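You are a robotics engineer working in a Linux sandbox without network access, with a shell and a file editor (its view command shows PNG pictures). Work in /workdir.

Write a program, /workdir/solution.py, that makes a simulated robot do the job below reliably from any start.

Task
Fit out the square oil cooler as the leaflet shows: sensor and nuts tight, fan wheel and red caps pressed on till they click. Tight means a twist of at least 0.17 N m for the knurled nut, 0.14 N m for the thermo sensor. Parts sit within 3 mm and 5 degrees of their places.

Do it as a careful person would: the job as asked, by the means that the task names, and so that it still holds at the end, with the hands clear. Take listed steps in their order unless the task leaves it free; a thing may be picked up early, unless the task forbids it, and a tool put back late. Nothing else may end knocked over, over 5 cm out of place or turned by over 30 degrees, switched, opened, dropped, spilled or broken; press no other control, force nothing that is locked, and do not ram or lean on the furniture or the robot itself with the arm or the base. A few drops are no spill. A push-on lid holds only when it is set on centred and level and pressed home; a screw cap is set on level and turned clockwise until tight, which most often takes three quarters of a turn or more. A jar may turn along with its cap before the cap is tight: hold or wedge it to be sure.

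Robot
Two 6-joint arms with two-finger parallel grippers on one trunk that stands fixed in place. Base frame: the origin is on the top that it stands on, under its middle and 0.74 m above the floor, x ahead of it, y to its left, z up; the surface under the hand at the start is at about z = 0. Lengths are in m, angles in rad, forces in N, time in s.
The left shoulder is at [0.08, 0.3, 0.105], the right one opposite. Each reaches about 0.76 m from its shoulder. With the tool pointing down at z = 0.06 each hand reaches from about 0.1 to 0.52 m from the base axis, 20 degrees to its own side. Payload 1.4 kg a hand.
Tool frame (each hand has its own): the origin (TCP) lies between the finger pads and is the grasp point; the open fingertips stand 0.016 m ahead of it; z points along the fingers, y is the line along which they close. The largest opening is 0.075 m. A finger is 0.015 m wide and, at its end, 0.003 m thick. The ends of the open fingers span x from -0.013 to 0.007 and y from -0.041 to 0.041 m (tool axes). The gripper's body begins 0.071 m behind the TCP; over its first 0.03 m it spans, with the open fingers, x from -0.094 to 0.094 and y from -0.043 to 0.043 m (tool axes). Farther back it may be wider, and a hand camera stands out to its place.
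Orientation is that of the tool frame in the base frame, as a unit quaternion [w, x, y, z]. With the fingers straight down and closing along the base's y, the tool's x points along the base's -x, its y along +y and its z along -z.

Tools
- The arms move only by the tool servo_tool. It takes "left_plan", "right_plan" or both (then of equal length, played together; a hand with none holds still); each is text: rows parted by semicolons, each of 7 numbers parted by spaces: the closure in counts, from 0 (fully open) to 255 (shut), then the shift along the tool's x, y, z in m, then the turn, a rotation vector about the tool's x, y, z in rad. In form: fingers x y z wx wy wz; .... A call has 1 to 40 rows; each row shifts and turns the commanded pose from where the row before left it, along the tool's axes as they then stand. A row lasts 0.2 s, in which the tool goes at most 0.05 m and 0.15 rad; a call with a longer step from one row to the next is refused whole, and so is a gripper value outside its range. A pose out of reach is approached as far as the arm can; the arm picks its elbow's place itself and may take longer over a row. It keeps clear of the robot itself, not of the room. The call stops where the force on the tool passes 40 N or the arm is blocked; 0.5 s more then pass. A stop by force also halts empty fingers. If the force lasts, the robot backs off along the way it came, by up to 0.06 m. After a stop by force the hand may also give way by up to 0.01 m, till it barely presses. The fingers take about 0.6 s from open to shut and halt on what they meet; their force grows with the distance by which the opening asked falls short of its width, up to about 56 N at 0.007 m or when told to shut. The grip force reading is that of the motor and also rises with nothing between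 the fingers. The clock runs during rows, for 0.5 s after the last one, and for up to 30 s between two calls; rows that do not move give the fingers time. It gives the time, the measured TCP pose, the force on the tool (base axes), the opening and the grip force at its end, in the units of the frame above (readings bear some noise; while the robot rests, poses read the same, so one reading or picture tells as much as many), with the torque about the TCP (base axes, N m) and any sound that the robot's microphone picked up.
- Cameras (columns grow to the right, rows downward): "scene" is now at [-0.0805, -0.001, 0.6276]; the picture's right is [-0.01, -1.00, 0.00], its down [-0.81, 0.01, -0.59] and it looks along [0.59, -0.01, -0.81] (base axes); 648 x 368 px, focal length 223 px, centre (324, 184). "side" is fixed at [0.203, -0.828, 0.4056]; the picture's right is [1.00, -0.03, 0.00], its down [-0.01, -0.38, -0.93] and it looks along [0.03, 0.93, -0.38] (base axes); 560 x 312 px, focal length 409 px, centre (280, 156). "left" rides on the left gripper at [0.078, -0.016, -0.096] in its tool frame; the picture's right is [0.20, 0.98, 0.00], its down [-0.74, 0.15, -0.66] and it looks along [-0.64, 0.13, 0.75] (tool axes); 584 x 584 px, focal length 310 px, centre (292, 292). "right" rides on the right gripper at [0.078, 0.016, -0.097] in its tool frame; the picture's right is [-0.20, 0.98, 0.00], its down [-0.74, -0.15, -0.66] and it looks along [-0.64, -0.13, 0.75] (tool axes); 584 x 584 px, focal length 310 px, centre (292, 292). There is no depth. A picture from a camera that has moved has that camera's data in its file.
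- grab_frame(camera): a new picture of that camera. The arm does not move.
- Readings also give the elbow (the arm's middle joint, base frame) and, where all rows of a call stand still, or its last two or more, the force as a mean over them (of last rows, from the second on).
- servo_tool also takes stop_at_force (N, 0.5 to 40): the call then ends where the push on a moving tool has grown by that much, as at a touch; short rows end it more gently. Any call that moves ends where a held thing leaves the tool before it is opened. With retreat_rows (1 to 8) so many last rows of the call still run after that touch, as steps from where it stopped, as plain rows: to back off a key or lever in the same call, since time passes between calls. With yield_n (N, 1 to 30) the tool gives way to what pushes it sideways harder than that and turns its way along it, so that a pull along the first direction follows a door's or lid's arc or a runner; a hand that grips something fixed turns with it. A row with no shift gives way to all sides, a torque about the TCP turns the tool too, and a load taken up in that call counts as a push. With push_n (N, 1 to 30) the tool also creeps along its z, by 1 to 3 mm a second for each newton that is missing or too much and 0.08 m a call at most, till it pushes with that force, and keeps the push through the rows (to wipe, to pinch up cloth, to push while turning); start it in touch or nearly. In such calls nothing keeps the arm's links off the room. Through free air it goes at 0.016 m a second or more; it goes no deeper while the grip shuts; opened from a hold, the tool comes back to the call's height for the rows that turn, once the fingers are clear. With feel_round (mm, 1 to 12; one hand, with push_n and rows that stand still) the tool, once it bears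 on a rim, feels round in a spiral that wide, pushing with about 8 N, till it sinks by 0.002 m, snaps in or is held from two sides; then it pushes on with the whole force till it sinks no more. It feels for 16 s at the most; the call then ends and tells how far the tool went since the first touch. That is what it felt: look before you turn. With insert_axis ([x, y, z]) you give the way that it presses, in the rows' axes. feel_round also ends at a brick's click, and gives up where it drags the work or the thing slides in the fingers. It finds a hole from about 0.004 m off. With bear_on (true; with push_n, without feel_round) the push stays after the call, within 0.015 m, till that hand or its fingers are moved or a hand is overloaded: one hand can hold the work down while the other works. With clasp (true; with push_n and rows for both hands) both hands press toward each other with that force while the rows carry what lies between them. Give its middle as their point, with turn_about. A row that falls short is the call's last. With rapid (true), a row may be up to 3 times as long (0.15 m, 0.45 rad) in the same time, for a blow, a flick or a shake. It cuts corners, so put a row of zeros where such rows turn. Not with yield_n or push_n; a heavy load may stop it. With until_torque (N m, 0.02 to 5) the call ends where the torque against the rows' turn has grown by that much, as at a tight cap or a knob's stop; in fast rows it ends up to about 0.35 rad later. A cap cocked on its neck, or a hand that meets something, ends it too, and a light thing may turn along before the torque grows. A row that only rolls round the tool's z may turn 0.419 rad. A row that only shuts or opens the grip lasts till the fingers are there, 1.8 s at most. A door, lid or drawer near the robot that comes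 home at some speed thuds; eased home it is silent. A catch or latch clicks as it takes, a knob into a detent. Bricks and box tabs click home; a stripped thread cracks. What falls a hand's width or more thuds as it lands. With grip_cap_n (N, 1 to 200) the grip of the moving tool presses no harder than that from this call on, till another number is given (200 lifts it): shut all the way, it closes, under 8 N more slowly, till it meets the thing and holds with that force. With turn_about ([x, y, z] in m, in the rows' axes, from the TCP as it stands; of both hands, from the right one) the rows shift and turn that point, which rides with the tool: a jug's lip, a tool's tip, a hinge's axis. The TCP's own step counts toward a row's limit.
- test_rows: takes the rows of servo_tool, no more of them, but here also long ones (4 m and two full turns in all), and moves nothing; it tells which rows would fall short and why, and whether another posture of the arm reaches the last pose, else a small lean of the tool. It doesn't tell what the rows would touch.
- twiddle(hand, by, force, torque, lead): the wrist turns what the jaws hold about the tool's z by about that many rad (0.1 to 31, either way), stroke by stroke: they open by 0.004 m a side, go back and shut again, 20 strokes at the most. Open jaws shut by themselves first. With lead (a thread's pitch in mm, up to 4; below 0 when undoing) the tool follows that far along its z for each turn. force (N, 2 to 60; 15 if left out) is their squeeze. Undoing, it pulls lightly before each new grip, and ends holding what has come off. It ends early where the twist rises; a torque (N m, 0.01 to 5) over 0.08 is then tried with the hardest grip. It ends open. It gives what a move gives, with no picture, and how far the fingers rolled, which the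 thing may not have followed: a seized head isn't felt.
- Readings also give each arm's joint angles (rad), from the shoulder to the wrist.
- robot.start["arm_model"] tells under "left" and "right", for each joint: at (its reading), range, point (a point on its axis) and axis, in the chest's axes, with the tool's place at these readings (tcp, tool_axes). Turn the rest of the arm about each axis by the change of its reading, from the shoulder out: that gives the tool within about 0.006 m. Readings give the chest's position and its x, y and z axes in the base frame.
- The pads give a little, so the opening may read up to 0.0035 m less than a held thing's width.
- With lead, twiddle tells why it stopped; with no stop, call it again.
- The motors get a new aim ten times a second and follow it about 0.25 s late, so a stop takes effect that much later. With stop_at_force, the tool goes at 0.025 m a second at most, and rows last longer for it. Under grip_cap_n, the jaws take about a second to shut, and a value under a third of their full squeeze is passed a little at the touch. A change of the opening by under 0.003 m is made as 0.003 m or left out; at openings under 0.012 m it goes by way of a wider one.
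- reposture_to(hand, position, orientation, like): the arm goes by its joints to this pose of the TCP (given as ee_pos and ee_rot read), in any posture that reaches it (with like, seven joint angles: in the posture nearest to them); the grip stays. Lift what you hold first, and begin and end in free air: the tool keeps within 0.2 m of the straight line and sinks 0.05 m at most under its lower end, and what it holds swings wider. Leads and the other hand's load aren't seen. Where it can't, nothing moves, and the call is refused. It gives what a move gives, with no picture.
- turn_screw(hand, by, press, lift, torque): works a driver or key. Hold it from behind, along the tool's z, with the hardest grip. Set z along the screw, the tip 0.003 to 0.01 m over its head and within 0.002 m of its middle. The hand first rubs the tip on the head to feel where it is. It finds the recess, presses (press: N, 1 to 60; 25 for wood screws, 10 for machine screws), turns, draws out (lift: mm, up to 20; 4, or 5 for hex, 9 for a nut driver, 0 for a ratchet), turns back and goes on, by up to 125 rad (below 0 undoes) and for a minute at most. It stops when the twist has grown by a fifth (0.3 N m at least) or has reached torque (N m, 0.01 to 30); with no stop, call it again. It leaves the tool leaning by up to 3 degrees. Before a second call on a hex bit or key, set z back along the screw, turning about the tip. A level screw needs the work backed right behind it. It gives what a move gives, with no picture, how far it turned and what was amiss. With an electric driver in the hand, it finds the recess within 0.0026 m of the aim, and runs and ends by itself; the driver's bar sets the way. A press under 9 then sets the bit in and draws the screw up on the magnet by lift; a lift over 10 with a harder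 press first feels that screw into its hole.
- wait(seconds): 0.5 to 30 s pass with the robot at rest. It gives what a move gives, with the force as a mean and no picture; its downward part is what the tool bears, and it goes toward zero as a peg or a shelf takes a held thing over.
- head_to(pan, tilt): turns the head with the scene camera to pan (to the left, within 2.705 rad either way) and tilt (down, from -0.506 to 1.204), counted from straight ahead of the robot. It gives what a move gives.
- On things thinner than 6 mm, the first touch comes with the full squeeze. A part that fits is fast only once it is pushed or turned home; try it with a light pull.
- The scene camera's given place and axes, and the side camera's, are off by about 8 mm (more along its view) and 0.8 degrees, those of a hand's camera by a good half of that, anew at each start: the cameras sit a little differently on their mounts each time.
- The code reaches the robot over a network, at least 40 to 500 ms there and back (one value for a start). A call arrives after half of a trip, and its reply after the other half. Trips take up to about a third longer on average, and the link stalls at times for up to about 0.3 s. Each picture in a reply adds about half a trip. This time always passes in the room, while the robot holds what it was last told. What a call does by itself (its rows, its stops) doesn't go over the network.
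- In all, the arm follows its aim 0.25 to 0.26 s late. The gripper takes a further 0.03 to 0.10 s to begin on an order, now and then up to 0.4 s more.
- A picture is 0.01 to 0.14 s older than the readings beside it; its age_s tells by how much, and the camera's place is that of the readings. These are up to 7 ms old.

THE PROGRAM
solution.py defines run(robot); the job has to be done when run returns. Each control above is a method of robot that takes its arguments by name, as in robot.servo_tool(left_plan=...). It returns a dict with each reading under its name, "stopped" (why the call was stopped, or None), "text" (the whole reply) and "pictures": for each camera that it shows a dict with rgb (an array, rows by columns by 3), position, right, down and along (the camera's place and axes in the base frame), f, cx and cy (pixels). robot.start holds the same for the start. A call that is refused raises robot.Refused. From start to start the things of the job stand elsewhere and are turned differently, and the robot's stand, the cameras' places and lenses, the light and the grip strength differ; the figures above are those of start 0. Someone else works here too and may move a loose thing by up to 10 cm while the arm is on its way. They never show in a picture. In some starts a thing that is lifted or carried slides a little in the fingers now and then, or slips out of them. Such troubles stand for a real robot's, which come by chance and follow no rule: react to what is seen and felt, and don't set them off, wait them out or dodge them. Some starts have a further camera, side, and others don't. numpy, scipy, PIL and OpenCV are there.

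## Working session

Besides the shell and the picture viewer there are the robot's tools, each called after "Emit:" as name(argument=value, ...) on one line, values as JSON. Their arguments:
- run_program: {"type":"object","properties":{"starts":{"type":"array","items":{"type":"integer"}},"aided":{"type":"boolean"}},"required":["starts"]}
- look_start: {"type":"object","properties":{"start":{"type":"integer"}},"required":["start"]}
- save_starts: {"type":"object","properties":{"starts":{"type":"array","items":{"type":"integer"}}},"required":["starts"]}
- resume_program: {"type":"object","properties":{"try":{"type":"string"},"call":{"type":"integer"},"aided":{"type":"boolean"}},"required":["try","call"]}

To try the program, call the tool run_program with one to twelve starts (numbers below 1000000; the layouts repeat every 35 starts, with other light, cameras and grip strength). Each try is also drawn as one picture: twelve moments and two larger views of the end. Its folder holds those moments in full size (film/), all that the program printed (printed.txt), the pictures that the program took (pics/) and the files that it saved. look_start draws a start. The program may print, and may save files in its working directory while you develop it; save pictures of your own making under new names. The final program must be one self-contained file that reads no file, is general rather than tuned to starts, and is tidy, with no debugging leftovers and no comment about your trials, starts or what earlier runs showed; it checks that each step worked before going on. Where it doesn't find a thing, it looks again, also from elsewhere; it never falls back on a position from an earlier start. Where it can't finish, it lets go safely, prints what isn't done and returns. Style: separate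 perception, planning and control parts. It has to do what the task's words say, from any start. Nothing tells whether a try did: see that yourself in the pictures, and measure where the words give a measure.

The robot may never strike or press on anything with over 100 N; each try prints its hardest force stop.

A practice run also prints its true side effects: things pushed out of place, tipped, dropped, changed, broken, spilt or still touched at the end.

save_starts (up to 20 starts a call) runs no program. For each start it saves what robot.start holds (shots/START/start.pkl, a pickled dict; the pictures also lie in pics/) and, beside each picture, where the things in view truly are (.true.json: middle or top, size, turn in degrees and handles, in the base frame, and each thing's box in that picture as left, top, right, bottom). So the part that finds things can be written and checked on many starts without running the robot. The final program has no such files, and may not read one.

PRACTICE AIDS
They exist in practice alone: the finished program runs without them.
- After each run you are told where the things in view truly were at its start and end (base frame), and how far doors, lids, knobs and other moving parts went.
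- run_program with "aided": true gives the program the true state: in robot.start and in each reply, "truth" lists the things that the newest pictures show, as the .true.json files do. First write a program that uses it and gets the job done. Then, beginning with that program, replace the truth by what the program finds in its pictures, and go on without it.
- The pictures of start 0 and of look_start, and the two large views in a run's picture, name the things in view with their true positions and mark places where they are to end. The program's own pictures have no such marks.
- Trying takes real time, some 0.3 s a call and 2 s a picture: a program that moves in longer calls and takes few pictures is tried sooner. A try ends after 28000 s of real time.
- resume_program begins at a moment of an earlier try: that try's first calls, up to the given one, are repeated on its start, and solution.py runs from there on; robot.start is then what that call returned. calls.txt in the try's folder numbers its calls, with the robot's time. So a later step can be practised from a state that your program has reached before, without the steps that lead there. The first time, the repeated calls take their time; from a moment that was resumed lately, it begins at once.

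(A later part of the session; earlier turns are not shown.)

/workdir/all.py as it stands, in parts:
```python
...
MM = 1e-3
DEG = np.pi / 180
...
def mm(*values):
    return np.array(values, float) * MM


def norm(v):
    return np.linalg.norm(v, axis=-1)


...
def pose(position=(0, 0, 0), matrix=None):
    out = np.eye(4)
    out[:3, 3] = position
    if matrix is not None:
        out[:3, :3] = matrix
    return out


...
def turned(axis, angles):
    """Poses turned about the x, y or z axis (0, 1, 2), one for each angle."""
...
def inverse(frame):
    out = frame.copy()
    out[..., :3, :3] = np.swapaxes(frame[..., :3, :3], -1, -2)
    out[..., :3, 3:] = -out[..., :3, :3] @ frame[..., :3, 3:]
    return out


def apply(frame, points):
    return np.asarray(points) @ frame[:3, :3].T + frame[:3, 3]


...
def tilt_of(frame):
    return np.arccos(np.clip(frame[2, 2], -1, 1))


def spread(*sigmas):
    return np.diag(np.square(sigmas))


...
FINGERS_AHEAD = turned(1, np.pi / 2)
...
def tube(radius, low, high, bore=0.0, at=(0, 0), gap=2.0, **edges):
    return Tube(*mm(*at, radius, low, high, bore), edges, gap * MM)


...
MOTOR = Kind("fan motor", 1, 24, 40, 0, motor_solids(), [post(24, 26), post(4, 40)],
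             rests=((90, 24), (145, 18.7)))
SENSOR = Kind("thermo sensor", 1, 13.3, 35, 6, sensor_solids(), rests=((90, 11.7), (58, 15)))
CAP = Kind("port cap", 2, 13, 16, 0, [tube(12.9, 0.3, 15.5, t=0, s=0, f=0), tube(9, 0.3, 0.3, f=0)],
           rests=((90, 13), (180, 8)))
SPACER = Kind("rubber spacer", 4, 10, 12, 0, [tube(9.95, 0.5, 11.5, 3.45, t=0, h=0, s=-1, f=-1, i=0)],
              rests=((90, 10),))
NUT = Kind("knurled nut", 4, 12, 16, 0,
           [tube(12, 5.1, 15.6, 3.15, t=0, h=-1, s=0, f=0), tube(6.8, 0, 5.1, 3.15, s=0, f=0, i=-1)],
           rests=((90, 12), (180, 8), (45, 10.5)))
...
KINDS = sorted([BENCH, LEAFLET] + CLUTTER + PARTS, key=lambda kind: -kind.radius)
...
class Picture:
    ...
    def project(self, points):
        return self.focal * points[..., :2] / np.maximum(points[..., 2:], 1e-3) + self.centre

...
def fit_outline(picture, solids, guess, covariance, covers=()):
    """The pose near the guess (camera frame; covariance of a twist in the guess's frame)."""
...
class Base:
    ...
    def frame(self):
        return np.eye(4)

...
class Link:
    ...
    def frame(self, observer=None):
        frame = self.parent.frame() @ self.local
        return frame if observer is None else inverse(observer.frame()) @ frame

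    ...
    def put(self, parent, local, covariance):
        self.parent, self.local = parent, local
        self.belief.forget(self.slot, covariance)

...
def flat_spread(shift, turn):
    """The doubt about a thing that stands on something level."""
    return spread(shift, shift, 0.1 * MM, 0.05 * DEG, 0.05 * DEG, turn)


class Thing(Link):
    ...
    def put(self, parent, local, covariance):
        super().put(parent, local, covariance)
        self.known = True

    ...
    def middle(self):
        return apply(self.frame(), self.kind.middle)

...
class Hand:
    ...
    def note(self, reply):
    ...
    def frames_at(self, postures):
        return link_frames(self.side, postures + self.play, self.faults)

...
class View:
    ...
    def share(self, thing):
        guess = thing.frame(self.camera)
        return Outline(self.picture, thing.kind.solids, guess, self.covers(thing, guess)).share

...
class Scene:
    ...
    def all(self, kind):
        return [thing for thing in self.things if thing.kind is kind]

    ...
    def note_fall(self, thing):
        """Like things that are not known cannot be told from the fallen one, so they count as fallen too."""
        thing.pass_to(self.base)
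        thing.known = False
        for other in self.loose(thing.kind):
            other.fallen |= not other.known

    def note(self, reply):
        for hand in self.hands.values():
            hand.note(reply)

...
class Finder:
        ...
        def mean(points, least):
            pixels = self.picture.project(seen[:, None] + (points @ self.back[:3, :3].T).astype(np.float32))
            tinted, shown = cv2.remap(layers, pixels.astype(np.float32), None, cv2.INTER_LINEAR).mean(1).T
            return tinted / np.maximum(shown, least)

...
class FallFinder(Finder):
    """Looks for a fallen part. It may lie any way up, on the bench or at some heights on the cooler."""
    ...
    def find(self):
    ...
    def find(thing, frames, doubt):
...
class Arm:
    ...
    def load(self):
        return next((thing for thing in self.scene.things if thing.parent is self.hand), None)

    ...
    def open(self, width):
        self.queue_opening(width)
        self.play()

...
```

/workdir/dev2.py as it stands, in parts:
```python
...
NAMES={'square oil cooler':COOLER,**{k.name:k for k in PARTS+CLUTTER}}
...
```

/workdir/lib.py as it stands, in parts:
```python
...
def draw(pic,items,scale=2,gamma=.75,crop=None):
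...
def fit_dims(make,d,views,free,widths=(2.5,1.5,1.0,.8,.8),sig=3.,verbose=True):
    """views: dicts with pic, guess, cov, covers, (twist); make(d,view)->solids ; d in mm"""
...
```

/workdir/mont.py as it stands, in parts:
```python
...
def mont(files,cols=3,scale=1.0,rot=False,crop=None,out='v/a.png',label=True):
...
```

View /workdir/v/a.png

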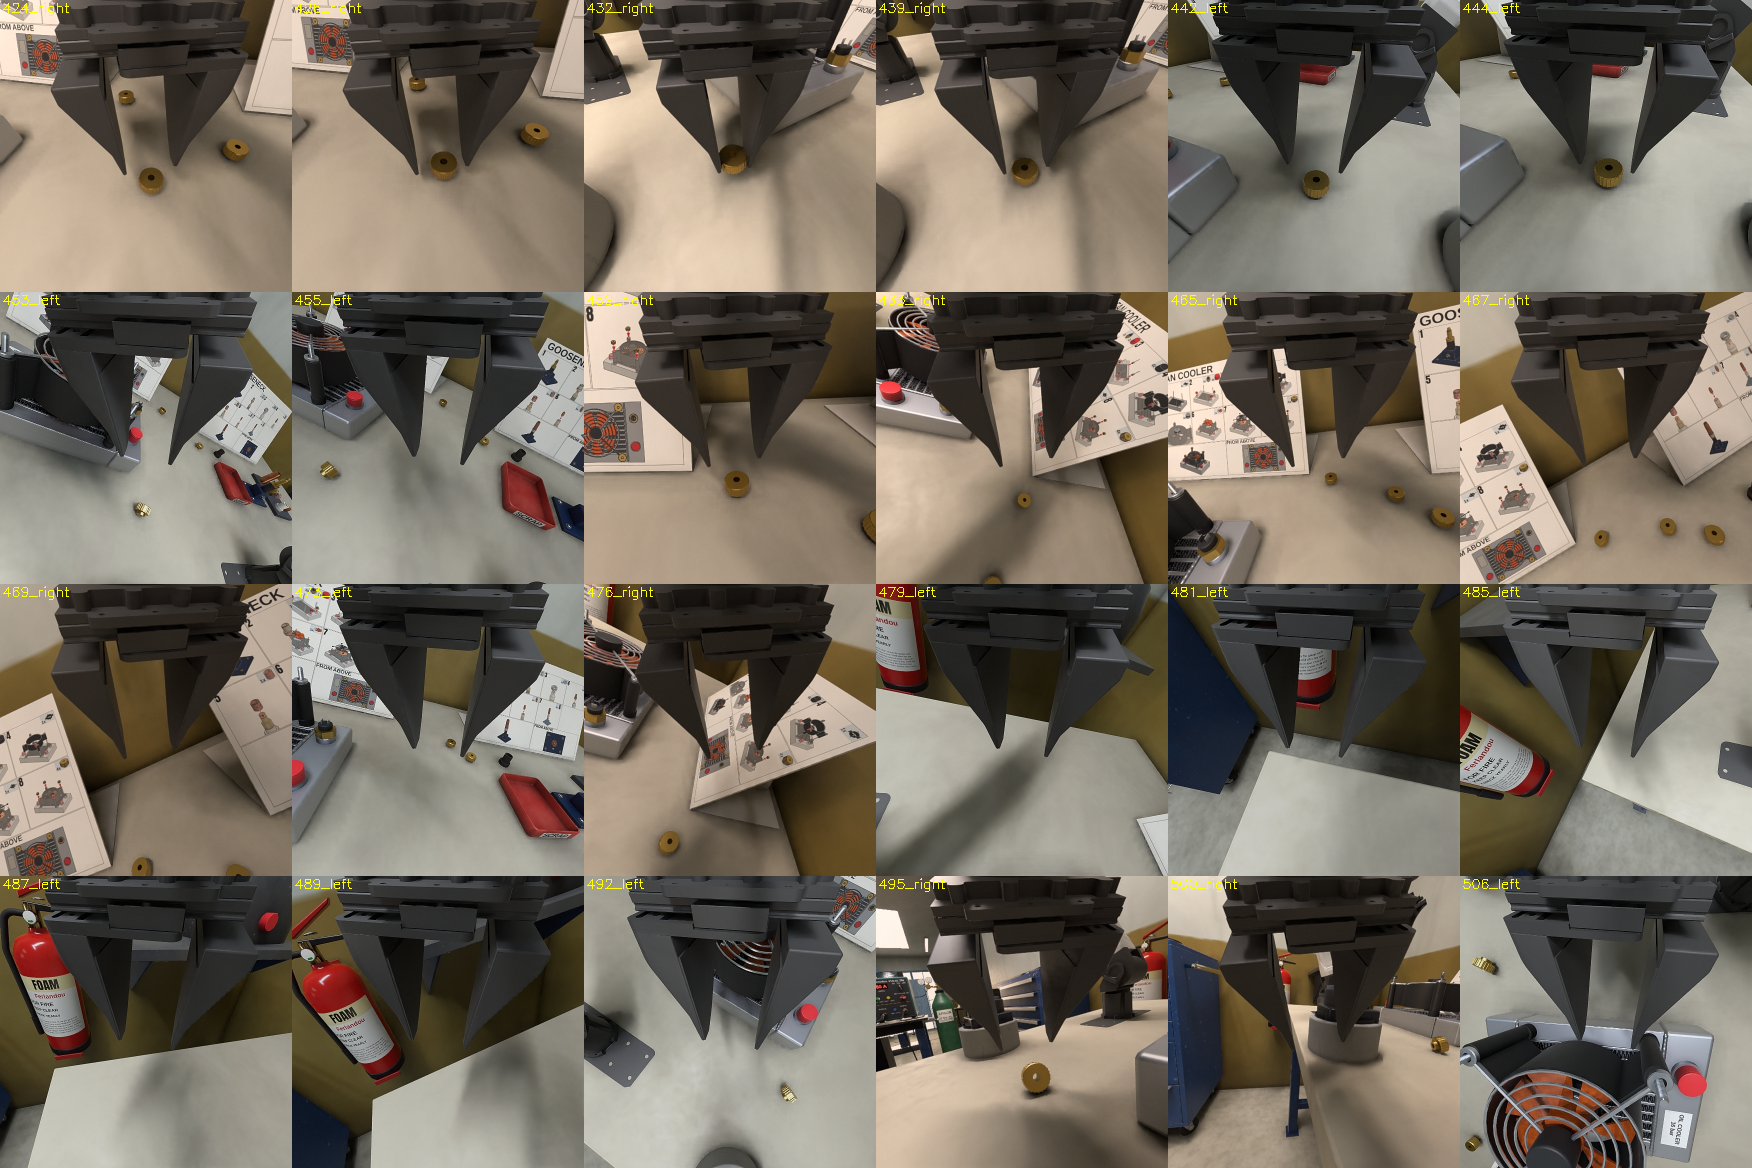

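```bash
cd /workdir && cat ftest.py; cat ed.py; python3 - <<'E'
import pickle,collections
from dev2 import *
C=pickle.load(open('fset.pkl','rb'))
print(collections.Counter((t and t['name'],t and round(t['tilt']/45)) for _,_,t in C))
d,v,t=[c for c in C if c[2] and c[2]['tilt']>50][3]
print(t); print(v['things'][0][0],[n for n,_ in v['things']])
E
```

```text
"""finder test: every saved view on its own"""
import os;os.environ['OMP_NUM_THREADS']=os.environ['OPENBLAS_NUM_THREADS']='1'
from dev2 import *
import copy,lay
from multiprocessing import Pool
cv2.setNumThreads(1)
class R: pass
def room(run):
    s=int(run.split('start')[1]);r=R();r.start=pickle.load(open(f'runs/{run}/start.pkl','rb'))
    sc=Scene(r);sc.robot=None;seed(sc,s)
    return sc
def one(run):
    base=room(run);out=[]
    for i,v in enumerate(pickle.load(open(f'runs/{run}/views.pkl','rb'))):
        if v['name']=='scene': continue
        sc=copy.deepcopy(base,{id(k):k for k in KINDS});sc.note(v['reply']);sc.pictures[v['name']]=Picture(v['pic']);view=sc.view(v['name'])
        T=[(t.kind,t.frame(),view.share(t),norm(t.frame(view.camera)[:3,3])) for t in sc.known() if t.kind in PARTS]
        for t in sc.things:
            if t.kind in PARTS+CLUTTER and (t.kind is not COOLER or not KNOWN): t.known=False
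        if KNOWN: view.review(1)
        t0=time.process_time();discover(view);dt=time.process_time()-t0
        got=[t for t in sc.known() if t.kind in PARTS]
        for k,F,sh,d in T:
            m=[t for t in got if t.kind is k and norm(t.place-F[:3,3])<.028 and (k.folds not in(1,4) or abs(wrap(yaw_of(t.frame())-yaw_of(F),2*np.pi/k.folds))<.2)]
            if m: got.remove(m[0])
            out.append((run,i,k.name,sh,d,bool(m),dt))
        for t in got: print('FALSE',run,i,t.kind.name,fmt(t.frame()))
    return out
if __name__=='__main__':
    KNOWN=len(sys.argv)>2
    runs=[os.path.basename(p) for p in sorted(glob.glob(f'runs/{sys.argv[1]}_start*'))]
    A=sum(Pool(2).map(one,runs),[])
    for k in PARTS:
        a=[x for x in A if x[2]==k.name and x[4]<min(.55,45*k.radius)]
        print(k.name,*['%.1f+: %d/%d'%(lo,sum(x[5] for x in a if lo<x[3]<=hi),sum(lo<x[3]<=hi for x in a)) for lo,hi in((.2,.4),(.4,.6),(.6,.8),(.8,1))],'miss',[(x[0][9:],x[1],round(float(x[4]),2)) for x in a if x[3]>.8 and not x[5]][:14])
    print('cpu',np.mean([x[6] for x in A]))
def sub(f,a,b,n=1):
    s=open(f).read();assert a in s,(f,a);open(f,'w').write(s.replace(a,b) if n==0 else s.replace(a,b,n))
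def span(f,a,b,new):
    s=open(f).read();i=s.index(a);j=s.index(b,i);open(f,'w').write(s[:i]+new+s[j:])
Counter({(None, None): 65, ('thermo sensor', 2): 21, ('port cap', 4): 21, ('knurled nut', 0): 18, ('rubber spacer', 0): 15, ('port cap', 0): 15, ('fan motor', 0): 15, ('rubber spacer', 2): 14, ('knurled nut', 4): 14, ('thermo sensor', 0): 13, ('port cap', 2): 11, ('port cap', 3): 3, ('knurled nut', 1): 3, ('rubber spacer', 1): 3, ('knurled nut', 2): 3})
{'name': 'port cap', 'centre': [0.491, 0.305, 0.013], 'size': [0.026, 0.026, 0.016], 'yaw': -55.0, 'tilt': 90, 'foot_top_z': [-0.005, 0.031]}
bench ['bench', 'leaflet', 'leaflet', 'oil cooler', 'fan shroud', 'fan guard', 'scrap tray', 'fan wheel', 'fan motor', 'burnt insulator', 'thermo sensor', 'port cap', 'port cap', 'knurled nut', 'knurled nut', 'knurled nut', 'knurled nut', 'rubber spacer', 'rubber spacer', 'rubber spacer', 'rubber spacer']
```

```bash
cd /workdir && cat > gtest.py <<'E'
"""fall finder test on fset.pkl"""
import os;os.environ['OMP_NUM_THREADS']=os.environ['OPENBLAS_NUM_THREADS']='1'
from dev2 import *
import copy,collections
from multiprocessing import Pool
cv2.setNumThreads(1)
class R: pass
C=pickle.load(open('fset.pkl','rb'));B={};KN={k.name:k for k in KINDS}
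def build(v):
    s=v.get('run',f'020_start{v["s"]}')
    if s not in B:
        r=R();r.start=pickle.load(open(f'runs/{s}/start.pkl','rb'));B[s]=Scene(r);B[s].robot=None
    sc=copy.deepcopy(B[s],{id(k):k for k in KINDS});sc.base.belief.covariance*=.01;sc.note(v['reply'])
    for h,H in sc.hands.items():
        F=v['hands'][h][2];H.faults[6]=H.faults[6]@FINGERS_AHEAD@inverse(H.frame())@F@inverse(FINGERS_AHEAD);H.frames=H.frames_at(H.posture)
        if h==v['name']: H.camera.local=inverse(F)@v['cam']
    for n,T in v['things']:
        k=KN[n];t=[x for x in sc.all(k) if not x.known][0]
        if T[2,3]>.04 and sc.cooler.known: t.put(sc.cooler,inverse(sc.cooler.frame())@T,flat_spread(.5*MM,0))
        else: t.put(sc.base,T,flat_spread(2*MM,.5*DEG))
    sc.pictures[v['name']]=Picture(v['pic']);return sc,sc.view(v['name'])
def case(i,kind=None):
    d,v,t=C[i];sc,view=build(v);c=None
    if t:
        kind=NAMES[t['name']];c=np.array(t['centre'])-v['gauge'];x=min(sc.all(kind),key=lambda x:norm(x.middle-c) if x.known else .04)
    else:
        x=min(sc.all(kind),key=lambda x:view.share(x) if x.known else -1)
        if x.known and view.share(x)>0: return None
    sc.note_fall(x);return sc,view,x,c
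def crop(i,items=(),r=.04,at=None):
    d,v,t=C[i];P=Picture(v['pic']);p=apply(inverse(v['cam']),np.array(t['centre'])-v['gauge'] if at is None else at);u=P.project(p).clip(0,580);n=min(r/norm(p)*P.focal,150)
    im=cv2.resize(draw(P,items,4,crop=(*u,n)),(200,200),interpolation=cv2.INTER_AREA)[::-1,::-1].copy();cv2.putText(im,f'{i} T{t and t["tilt"]} d{norm(p):.2f}',(2,12),0,.45,(0,255,255),1);return im
def one(job):
    i,kn=job;d,v,t=C[i];q=case(i,KN.get(kn))
    if not q: return None
    sc,view,x,c=q;t0=time.process_time();FallFinder(view,x).find();dt=time.process_time()-t0;im=None
    if x.known:
        near=min([a for a in v['truth'] if NAMES.get(a['name']) is x.kind],key=lambda a:norm(np.array(a['centre'])-v['gauge']-x.middle),default=None)
        e=norm(np.array(near['centre'])-v['gauge']-x.middle) if near else 1
        if t: e=norm(c-x.middle)
        dt_=abs(tilt_of(x.frame())/DEG-near['tilt']) if near else 0
        if x.kind is SPACER and near: dt_=min(dt_,abs(180-tilt_of(x.frame())/DEG-near['tilt']))
        res='false' if e>.025 else 'tilt' if dt_>20 else 'ok'
        im=crop(i,[(x.kind.solids,x.frame(view.camera))],at=x.middle)
    else: res='none';e=0;im=t and crop(i)
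    if im is not None: cv2.putText(im,res+' '+x.kind.name.split()[1]+(' %d z%d'%(tilt_of(x.frame())/DEG,x.middle[2]*1e3) if x.known else ''),(2,194),0,.45,(0,255,255),1)
    return i,x.kind.name,t and t['tilt'],d,res,e,dt,im
if __name__=='__main__':
    ks=[k for k in (NUT,CAP,SPACER,SENSOR,MOTOR) if len(sys.argv)<2 or k.name.split()[1] in sys.argv[1]]
    J=[(i,None) for i,c in enumerate(C) if c[2] and NAMES[c[2]['name']] in ks]+[(i,k.name) for i,c in enumerate(C) if not c[2] for k in ks]
    A=[a for a in Pool(2).map(one,J,4) if a];G=collections.defaultdict(collections.Counter)
    for i,n,T,d,res,e,dt,im in A: G[n,-1 if T is None else round(T/45)*45,'far' if d>.2 else 'near'][res]+=1
    for k in sorted(G): print(k,dict(G[k]))
    print('cpu',np.mean([a[6] for a in A]),np.max([a[6] for a in A]),collections.Counter((a[2] is None,a[4]) for a in A))
    bad=[a[7] for a in A if a[7] is not None and a[4]!='ok']
    if bad: mont(bad[:54],9)
E
time python3 gtest.py
```

```text
Still running in the background as job /tmp/bash_jobs.1000/d6a9de561e39 (pid 8580).
```

View /workdir/v/a.png

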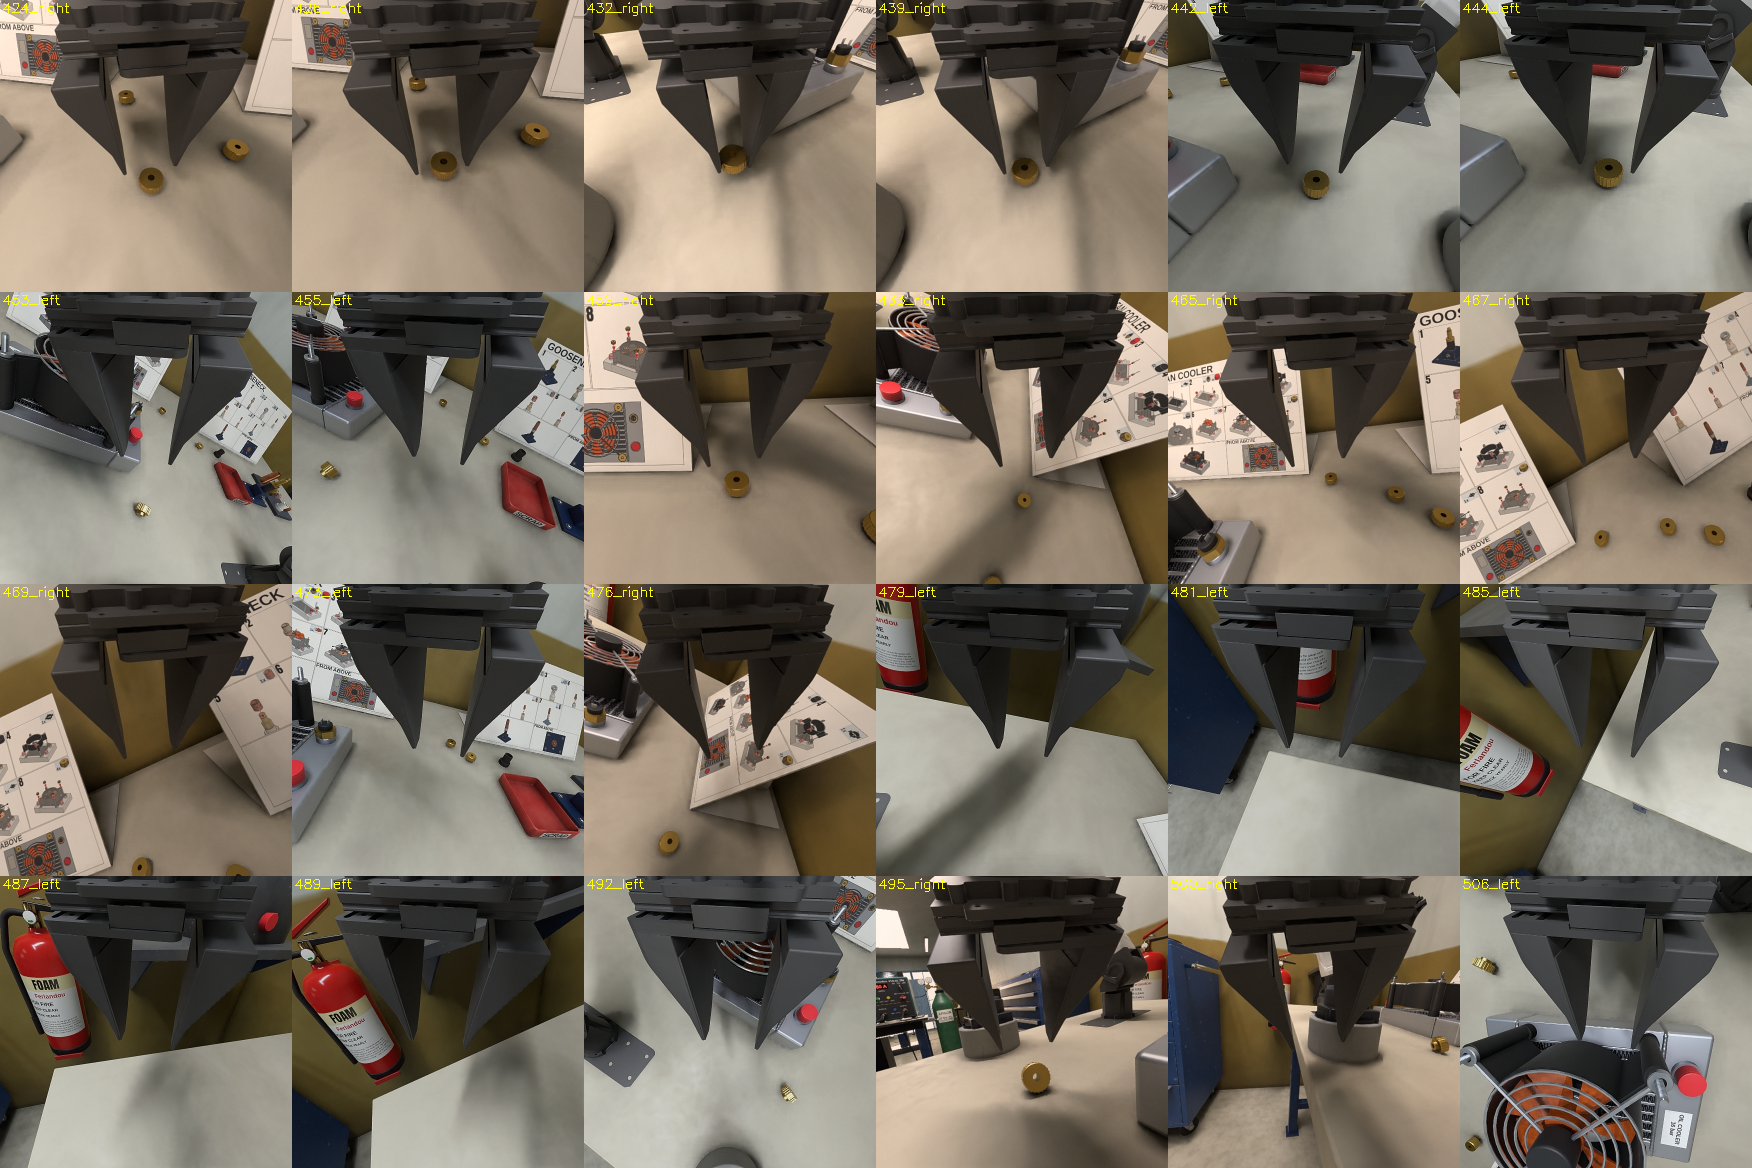

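```bash
cat /tmp/bash_jobs.1000/d6a9de561e39/stdout /tmp/bash_jobs.1000/d6a9de561e39/stderr
```

```text
('fan motor', -1, 'near') {'none': 45, 'false': 3}
('fan motor', 0, 'far') {'ok': 9}
('fan motor', 0, 'near') {'ok': 6}
('knurled nut', -1, 'near') {'none': 36, 'false': 4, 'ok': 16, 'tilt': 3}
('knurled nut', 0, 'far') {'ok': 11, 'false': 1}
('knurled nut', 0, 'near') {'ok': 3, 'false': 3}
('knurled nut', 45, 'far') {'ok': 2}
('knurled nut', 45, 'near') {'ok': 1}
('knurled nut', 90, 'near') {'ok': 3}
('knurled nut', 180, 'far') {'tilt': 4}
('knurled nut', 180, 'near') {'tilt': 4, 'ok': 4, 'false': 2}
('port cap', -1, 'near') {'none': 54, 'tilt': 1, 'false': 2}
('port cap', 0, 'far') {'ok': 3}
('port cap', 0, 'near') {'ok': 12}
('port cap', 90, 'far') {'false': 1, 'ok': 1}
('port cap', 90, 'near') {'ok': 9}
('port cap', 135, 'far') {'tilt': 1}
('port cap', 135, 'near') {'tilt': 1, 'false': 1}
('port cap', 180, 'far') {'ok': 2, 'tilt': 4}
('port cap', 180, 'near') {'tilt': 15}
('rubber spacer', -1, 'near') {'ok': 17, 'false': 26, 'none': 17, 'tilt': 1}
('rubber spacer', 0, 'far') {'ok': 7, 'false': 1}
('rubber spacer', 0, 'near') {'ok': 5, 'tilt': 1, 'false': 1}
('rubber spacer', 45, 'far') {'false': 1, 'ok': 1}
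('rubber spacer', 45, 'near') {'ok': 1}
('rubber spacer', 90, 'far') {'false': 6, 'ok': 4}
('rubber spacer', 90, 'near') {'false': 2, 'ok': 2}
('thermo sensor', -1, 'near') {'none': 35, 'ok': 4, 'false': 2}
('thermo sensor', 0, 'far') {'ok': 1}
('thermo sensor', 0, 'near') {'ok': 12}
('thermo sensor', 90, 'far') {'ok': 5}
('thermo sensor', 90, 'near') {'ok': 15, 'false': 1}
cpu 3.6877791870574708 28.564514106999994 Counter({(True, 'none'): 187, (False, 'ok'): 119, (True, 'ok'): 37, (True, 'false'): 37, (False, 'tilt'): 30, (False, 'false'): 20, (True, 'tilt'): 5})

real	13m48.509s
user	26m54.553s
sys	0m1.588s
```

View /workdir/v/a.png

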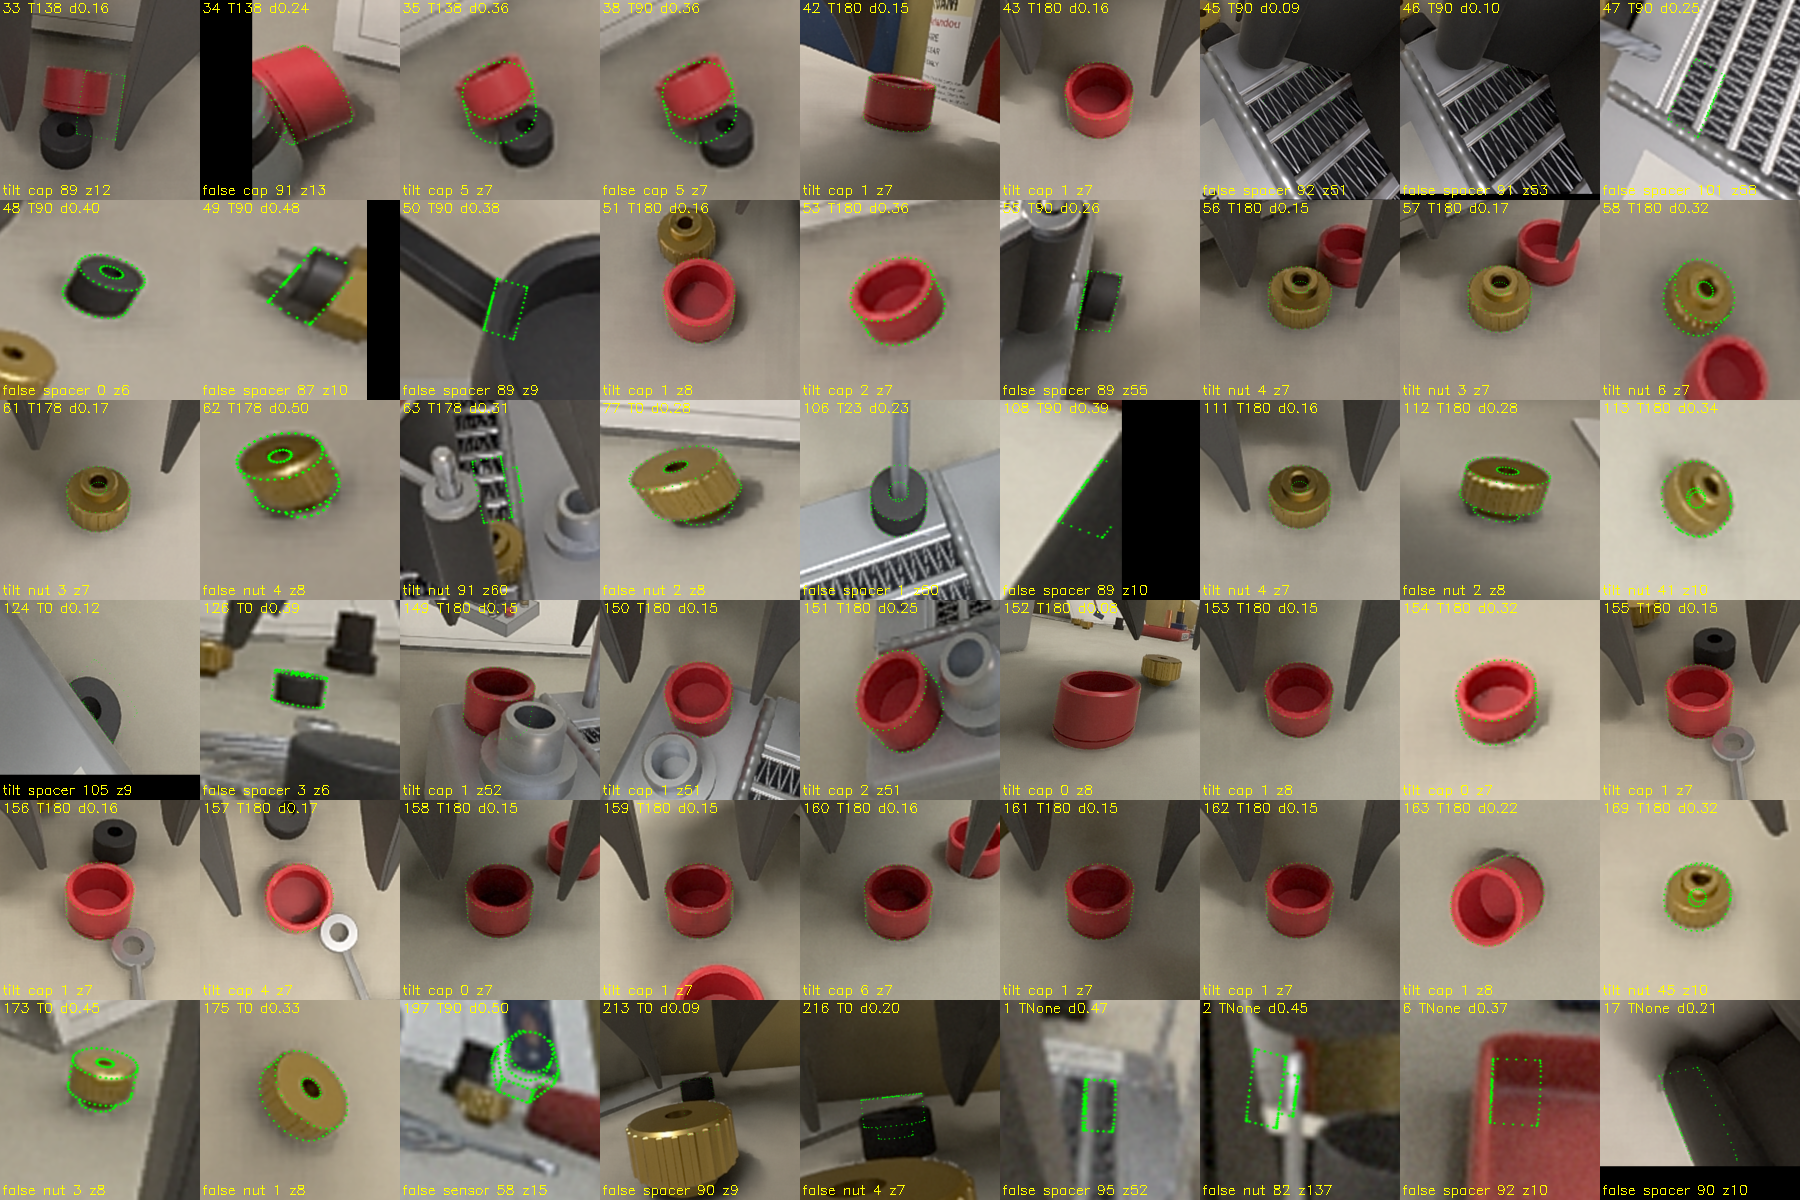

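```bash
cd /workdir && cat > dims10.py <<'E'
from gtest import *
def views(kind):
    out=[]
    for i,(d,v,t) in enumerate(C):
        if t and NAMES[t['name']] is kind and t['tilt']>170 and d<.23:
            c=np.array(t['centre'])-v['gauge'];g=inverse(v['cam'])@pose(c)@turned(1,np.pi)@pose(-kind.middle);P=Picture(v['pic'])
            out.append(dict(pic=P,guess=g,cov=spread(*mm(4,4,2),.02,.02,1e-4),covers=[],i=i))
    return out
cap=lambda d,v:[tube(12.9,d['lo'],d['hi'],t=0,s=0,f=0),tube(d['m'],d['lo'],d['lo'],f=1)]
nut=lambda d,v:[tube(12,d['a'],15.6,0,t=0,s=0,f=0),tube(d['c'],d['lo'],d['a'],d['b'],s=0,f=0,i=1,t=0)]
ims=[]
for kind,mk,d in((CAP,cap,dict(lo=.3,hi=15.5,m=10.3)),(NUT,nut,dict(a=5.1,c=6.8,lo=0,b=3.3))):
    W=views(kind)
    for w in W: w['guess']=fit_outline(w['pic'],mk(d,w),w['guess'],w['cov']).frame
    d=fit_dims(mk,d,W,list(d),(1.5,1,.8,.8))
    for w in W[:8]: ims.append(cv2.resize(crop(w['i'],[(mk(d,w),w['fit'].frame)],.02,apply(C[w['i']][1]['cam']@w['fit'].frame,kind.middle)),(220,220)))
    print([round(w['fit'].support,2) for w in W])
mont(ims,8)
E
python3 dims10.py
```

```text
1.5 support 0.792
1 support 0.783
0.8 support 0.786
0.8 support 0.793
lo=0.32, hi=15.37, m=10.36
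[0.49 0.5  0.03]
0:0.80/0.0 1:0.75/0.1 2:0.80/0.1 3:0.79/0.1 4:0.78/-0.0
[0.67, 0.88, 0.91, 0.4, 0.72, 0.83, 0.64, 0.84, 0.83, 0.87, 0.9, 0.78, 0.87, 0.84, 0.81, 0.79, 0.93]
1.5 support 0.625
1 support 0.643
0.8 support 0.65
0.8 support 0.657
a=5.57, c=6.71, lo=1.13, b=3.41
[0.1  0.03 0.11 0.04]
0:0.82/-0.0 1:0.65/-0.3 2:0.68/-0.3 3:0.61/-0.2 4:0.53/-0.1 5:0.43/-0.2 6:0.49/0.1 7:0.72/-0.1 8:0.51/-0.1
[0.65, 0.7, 0.66, 0.68, 0.67, 0.53, 0.67, 0.65, 0.67, 0.68]
```

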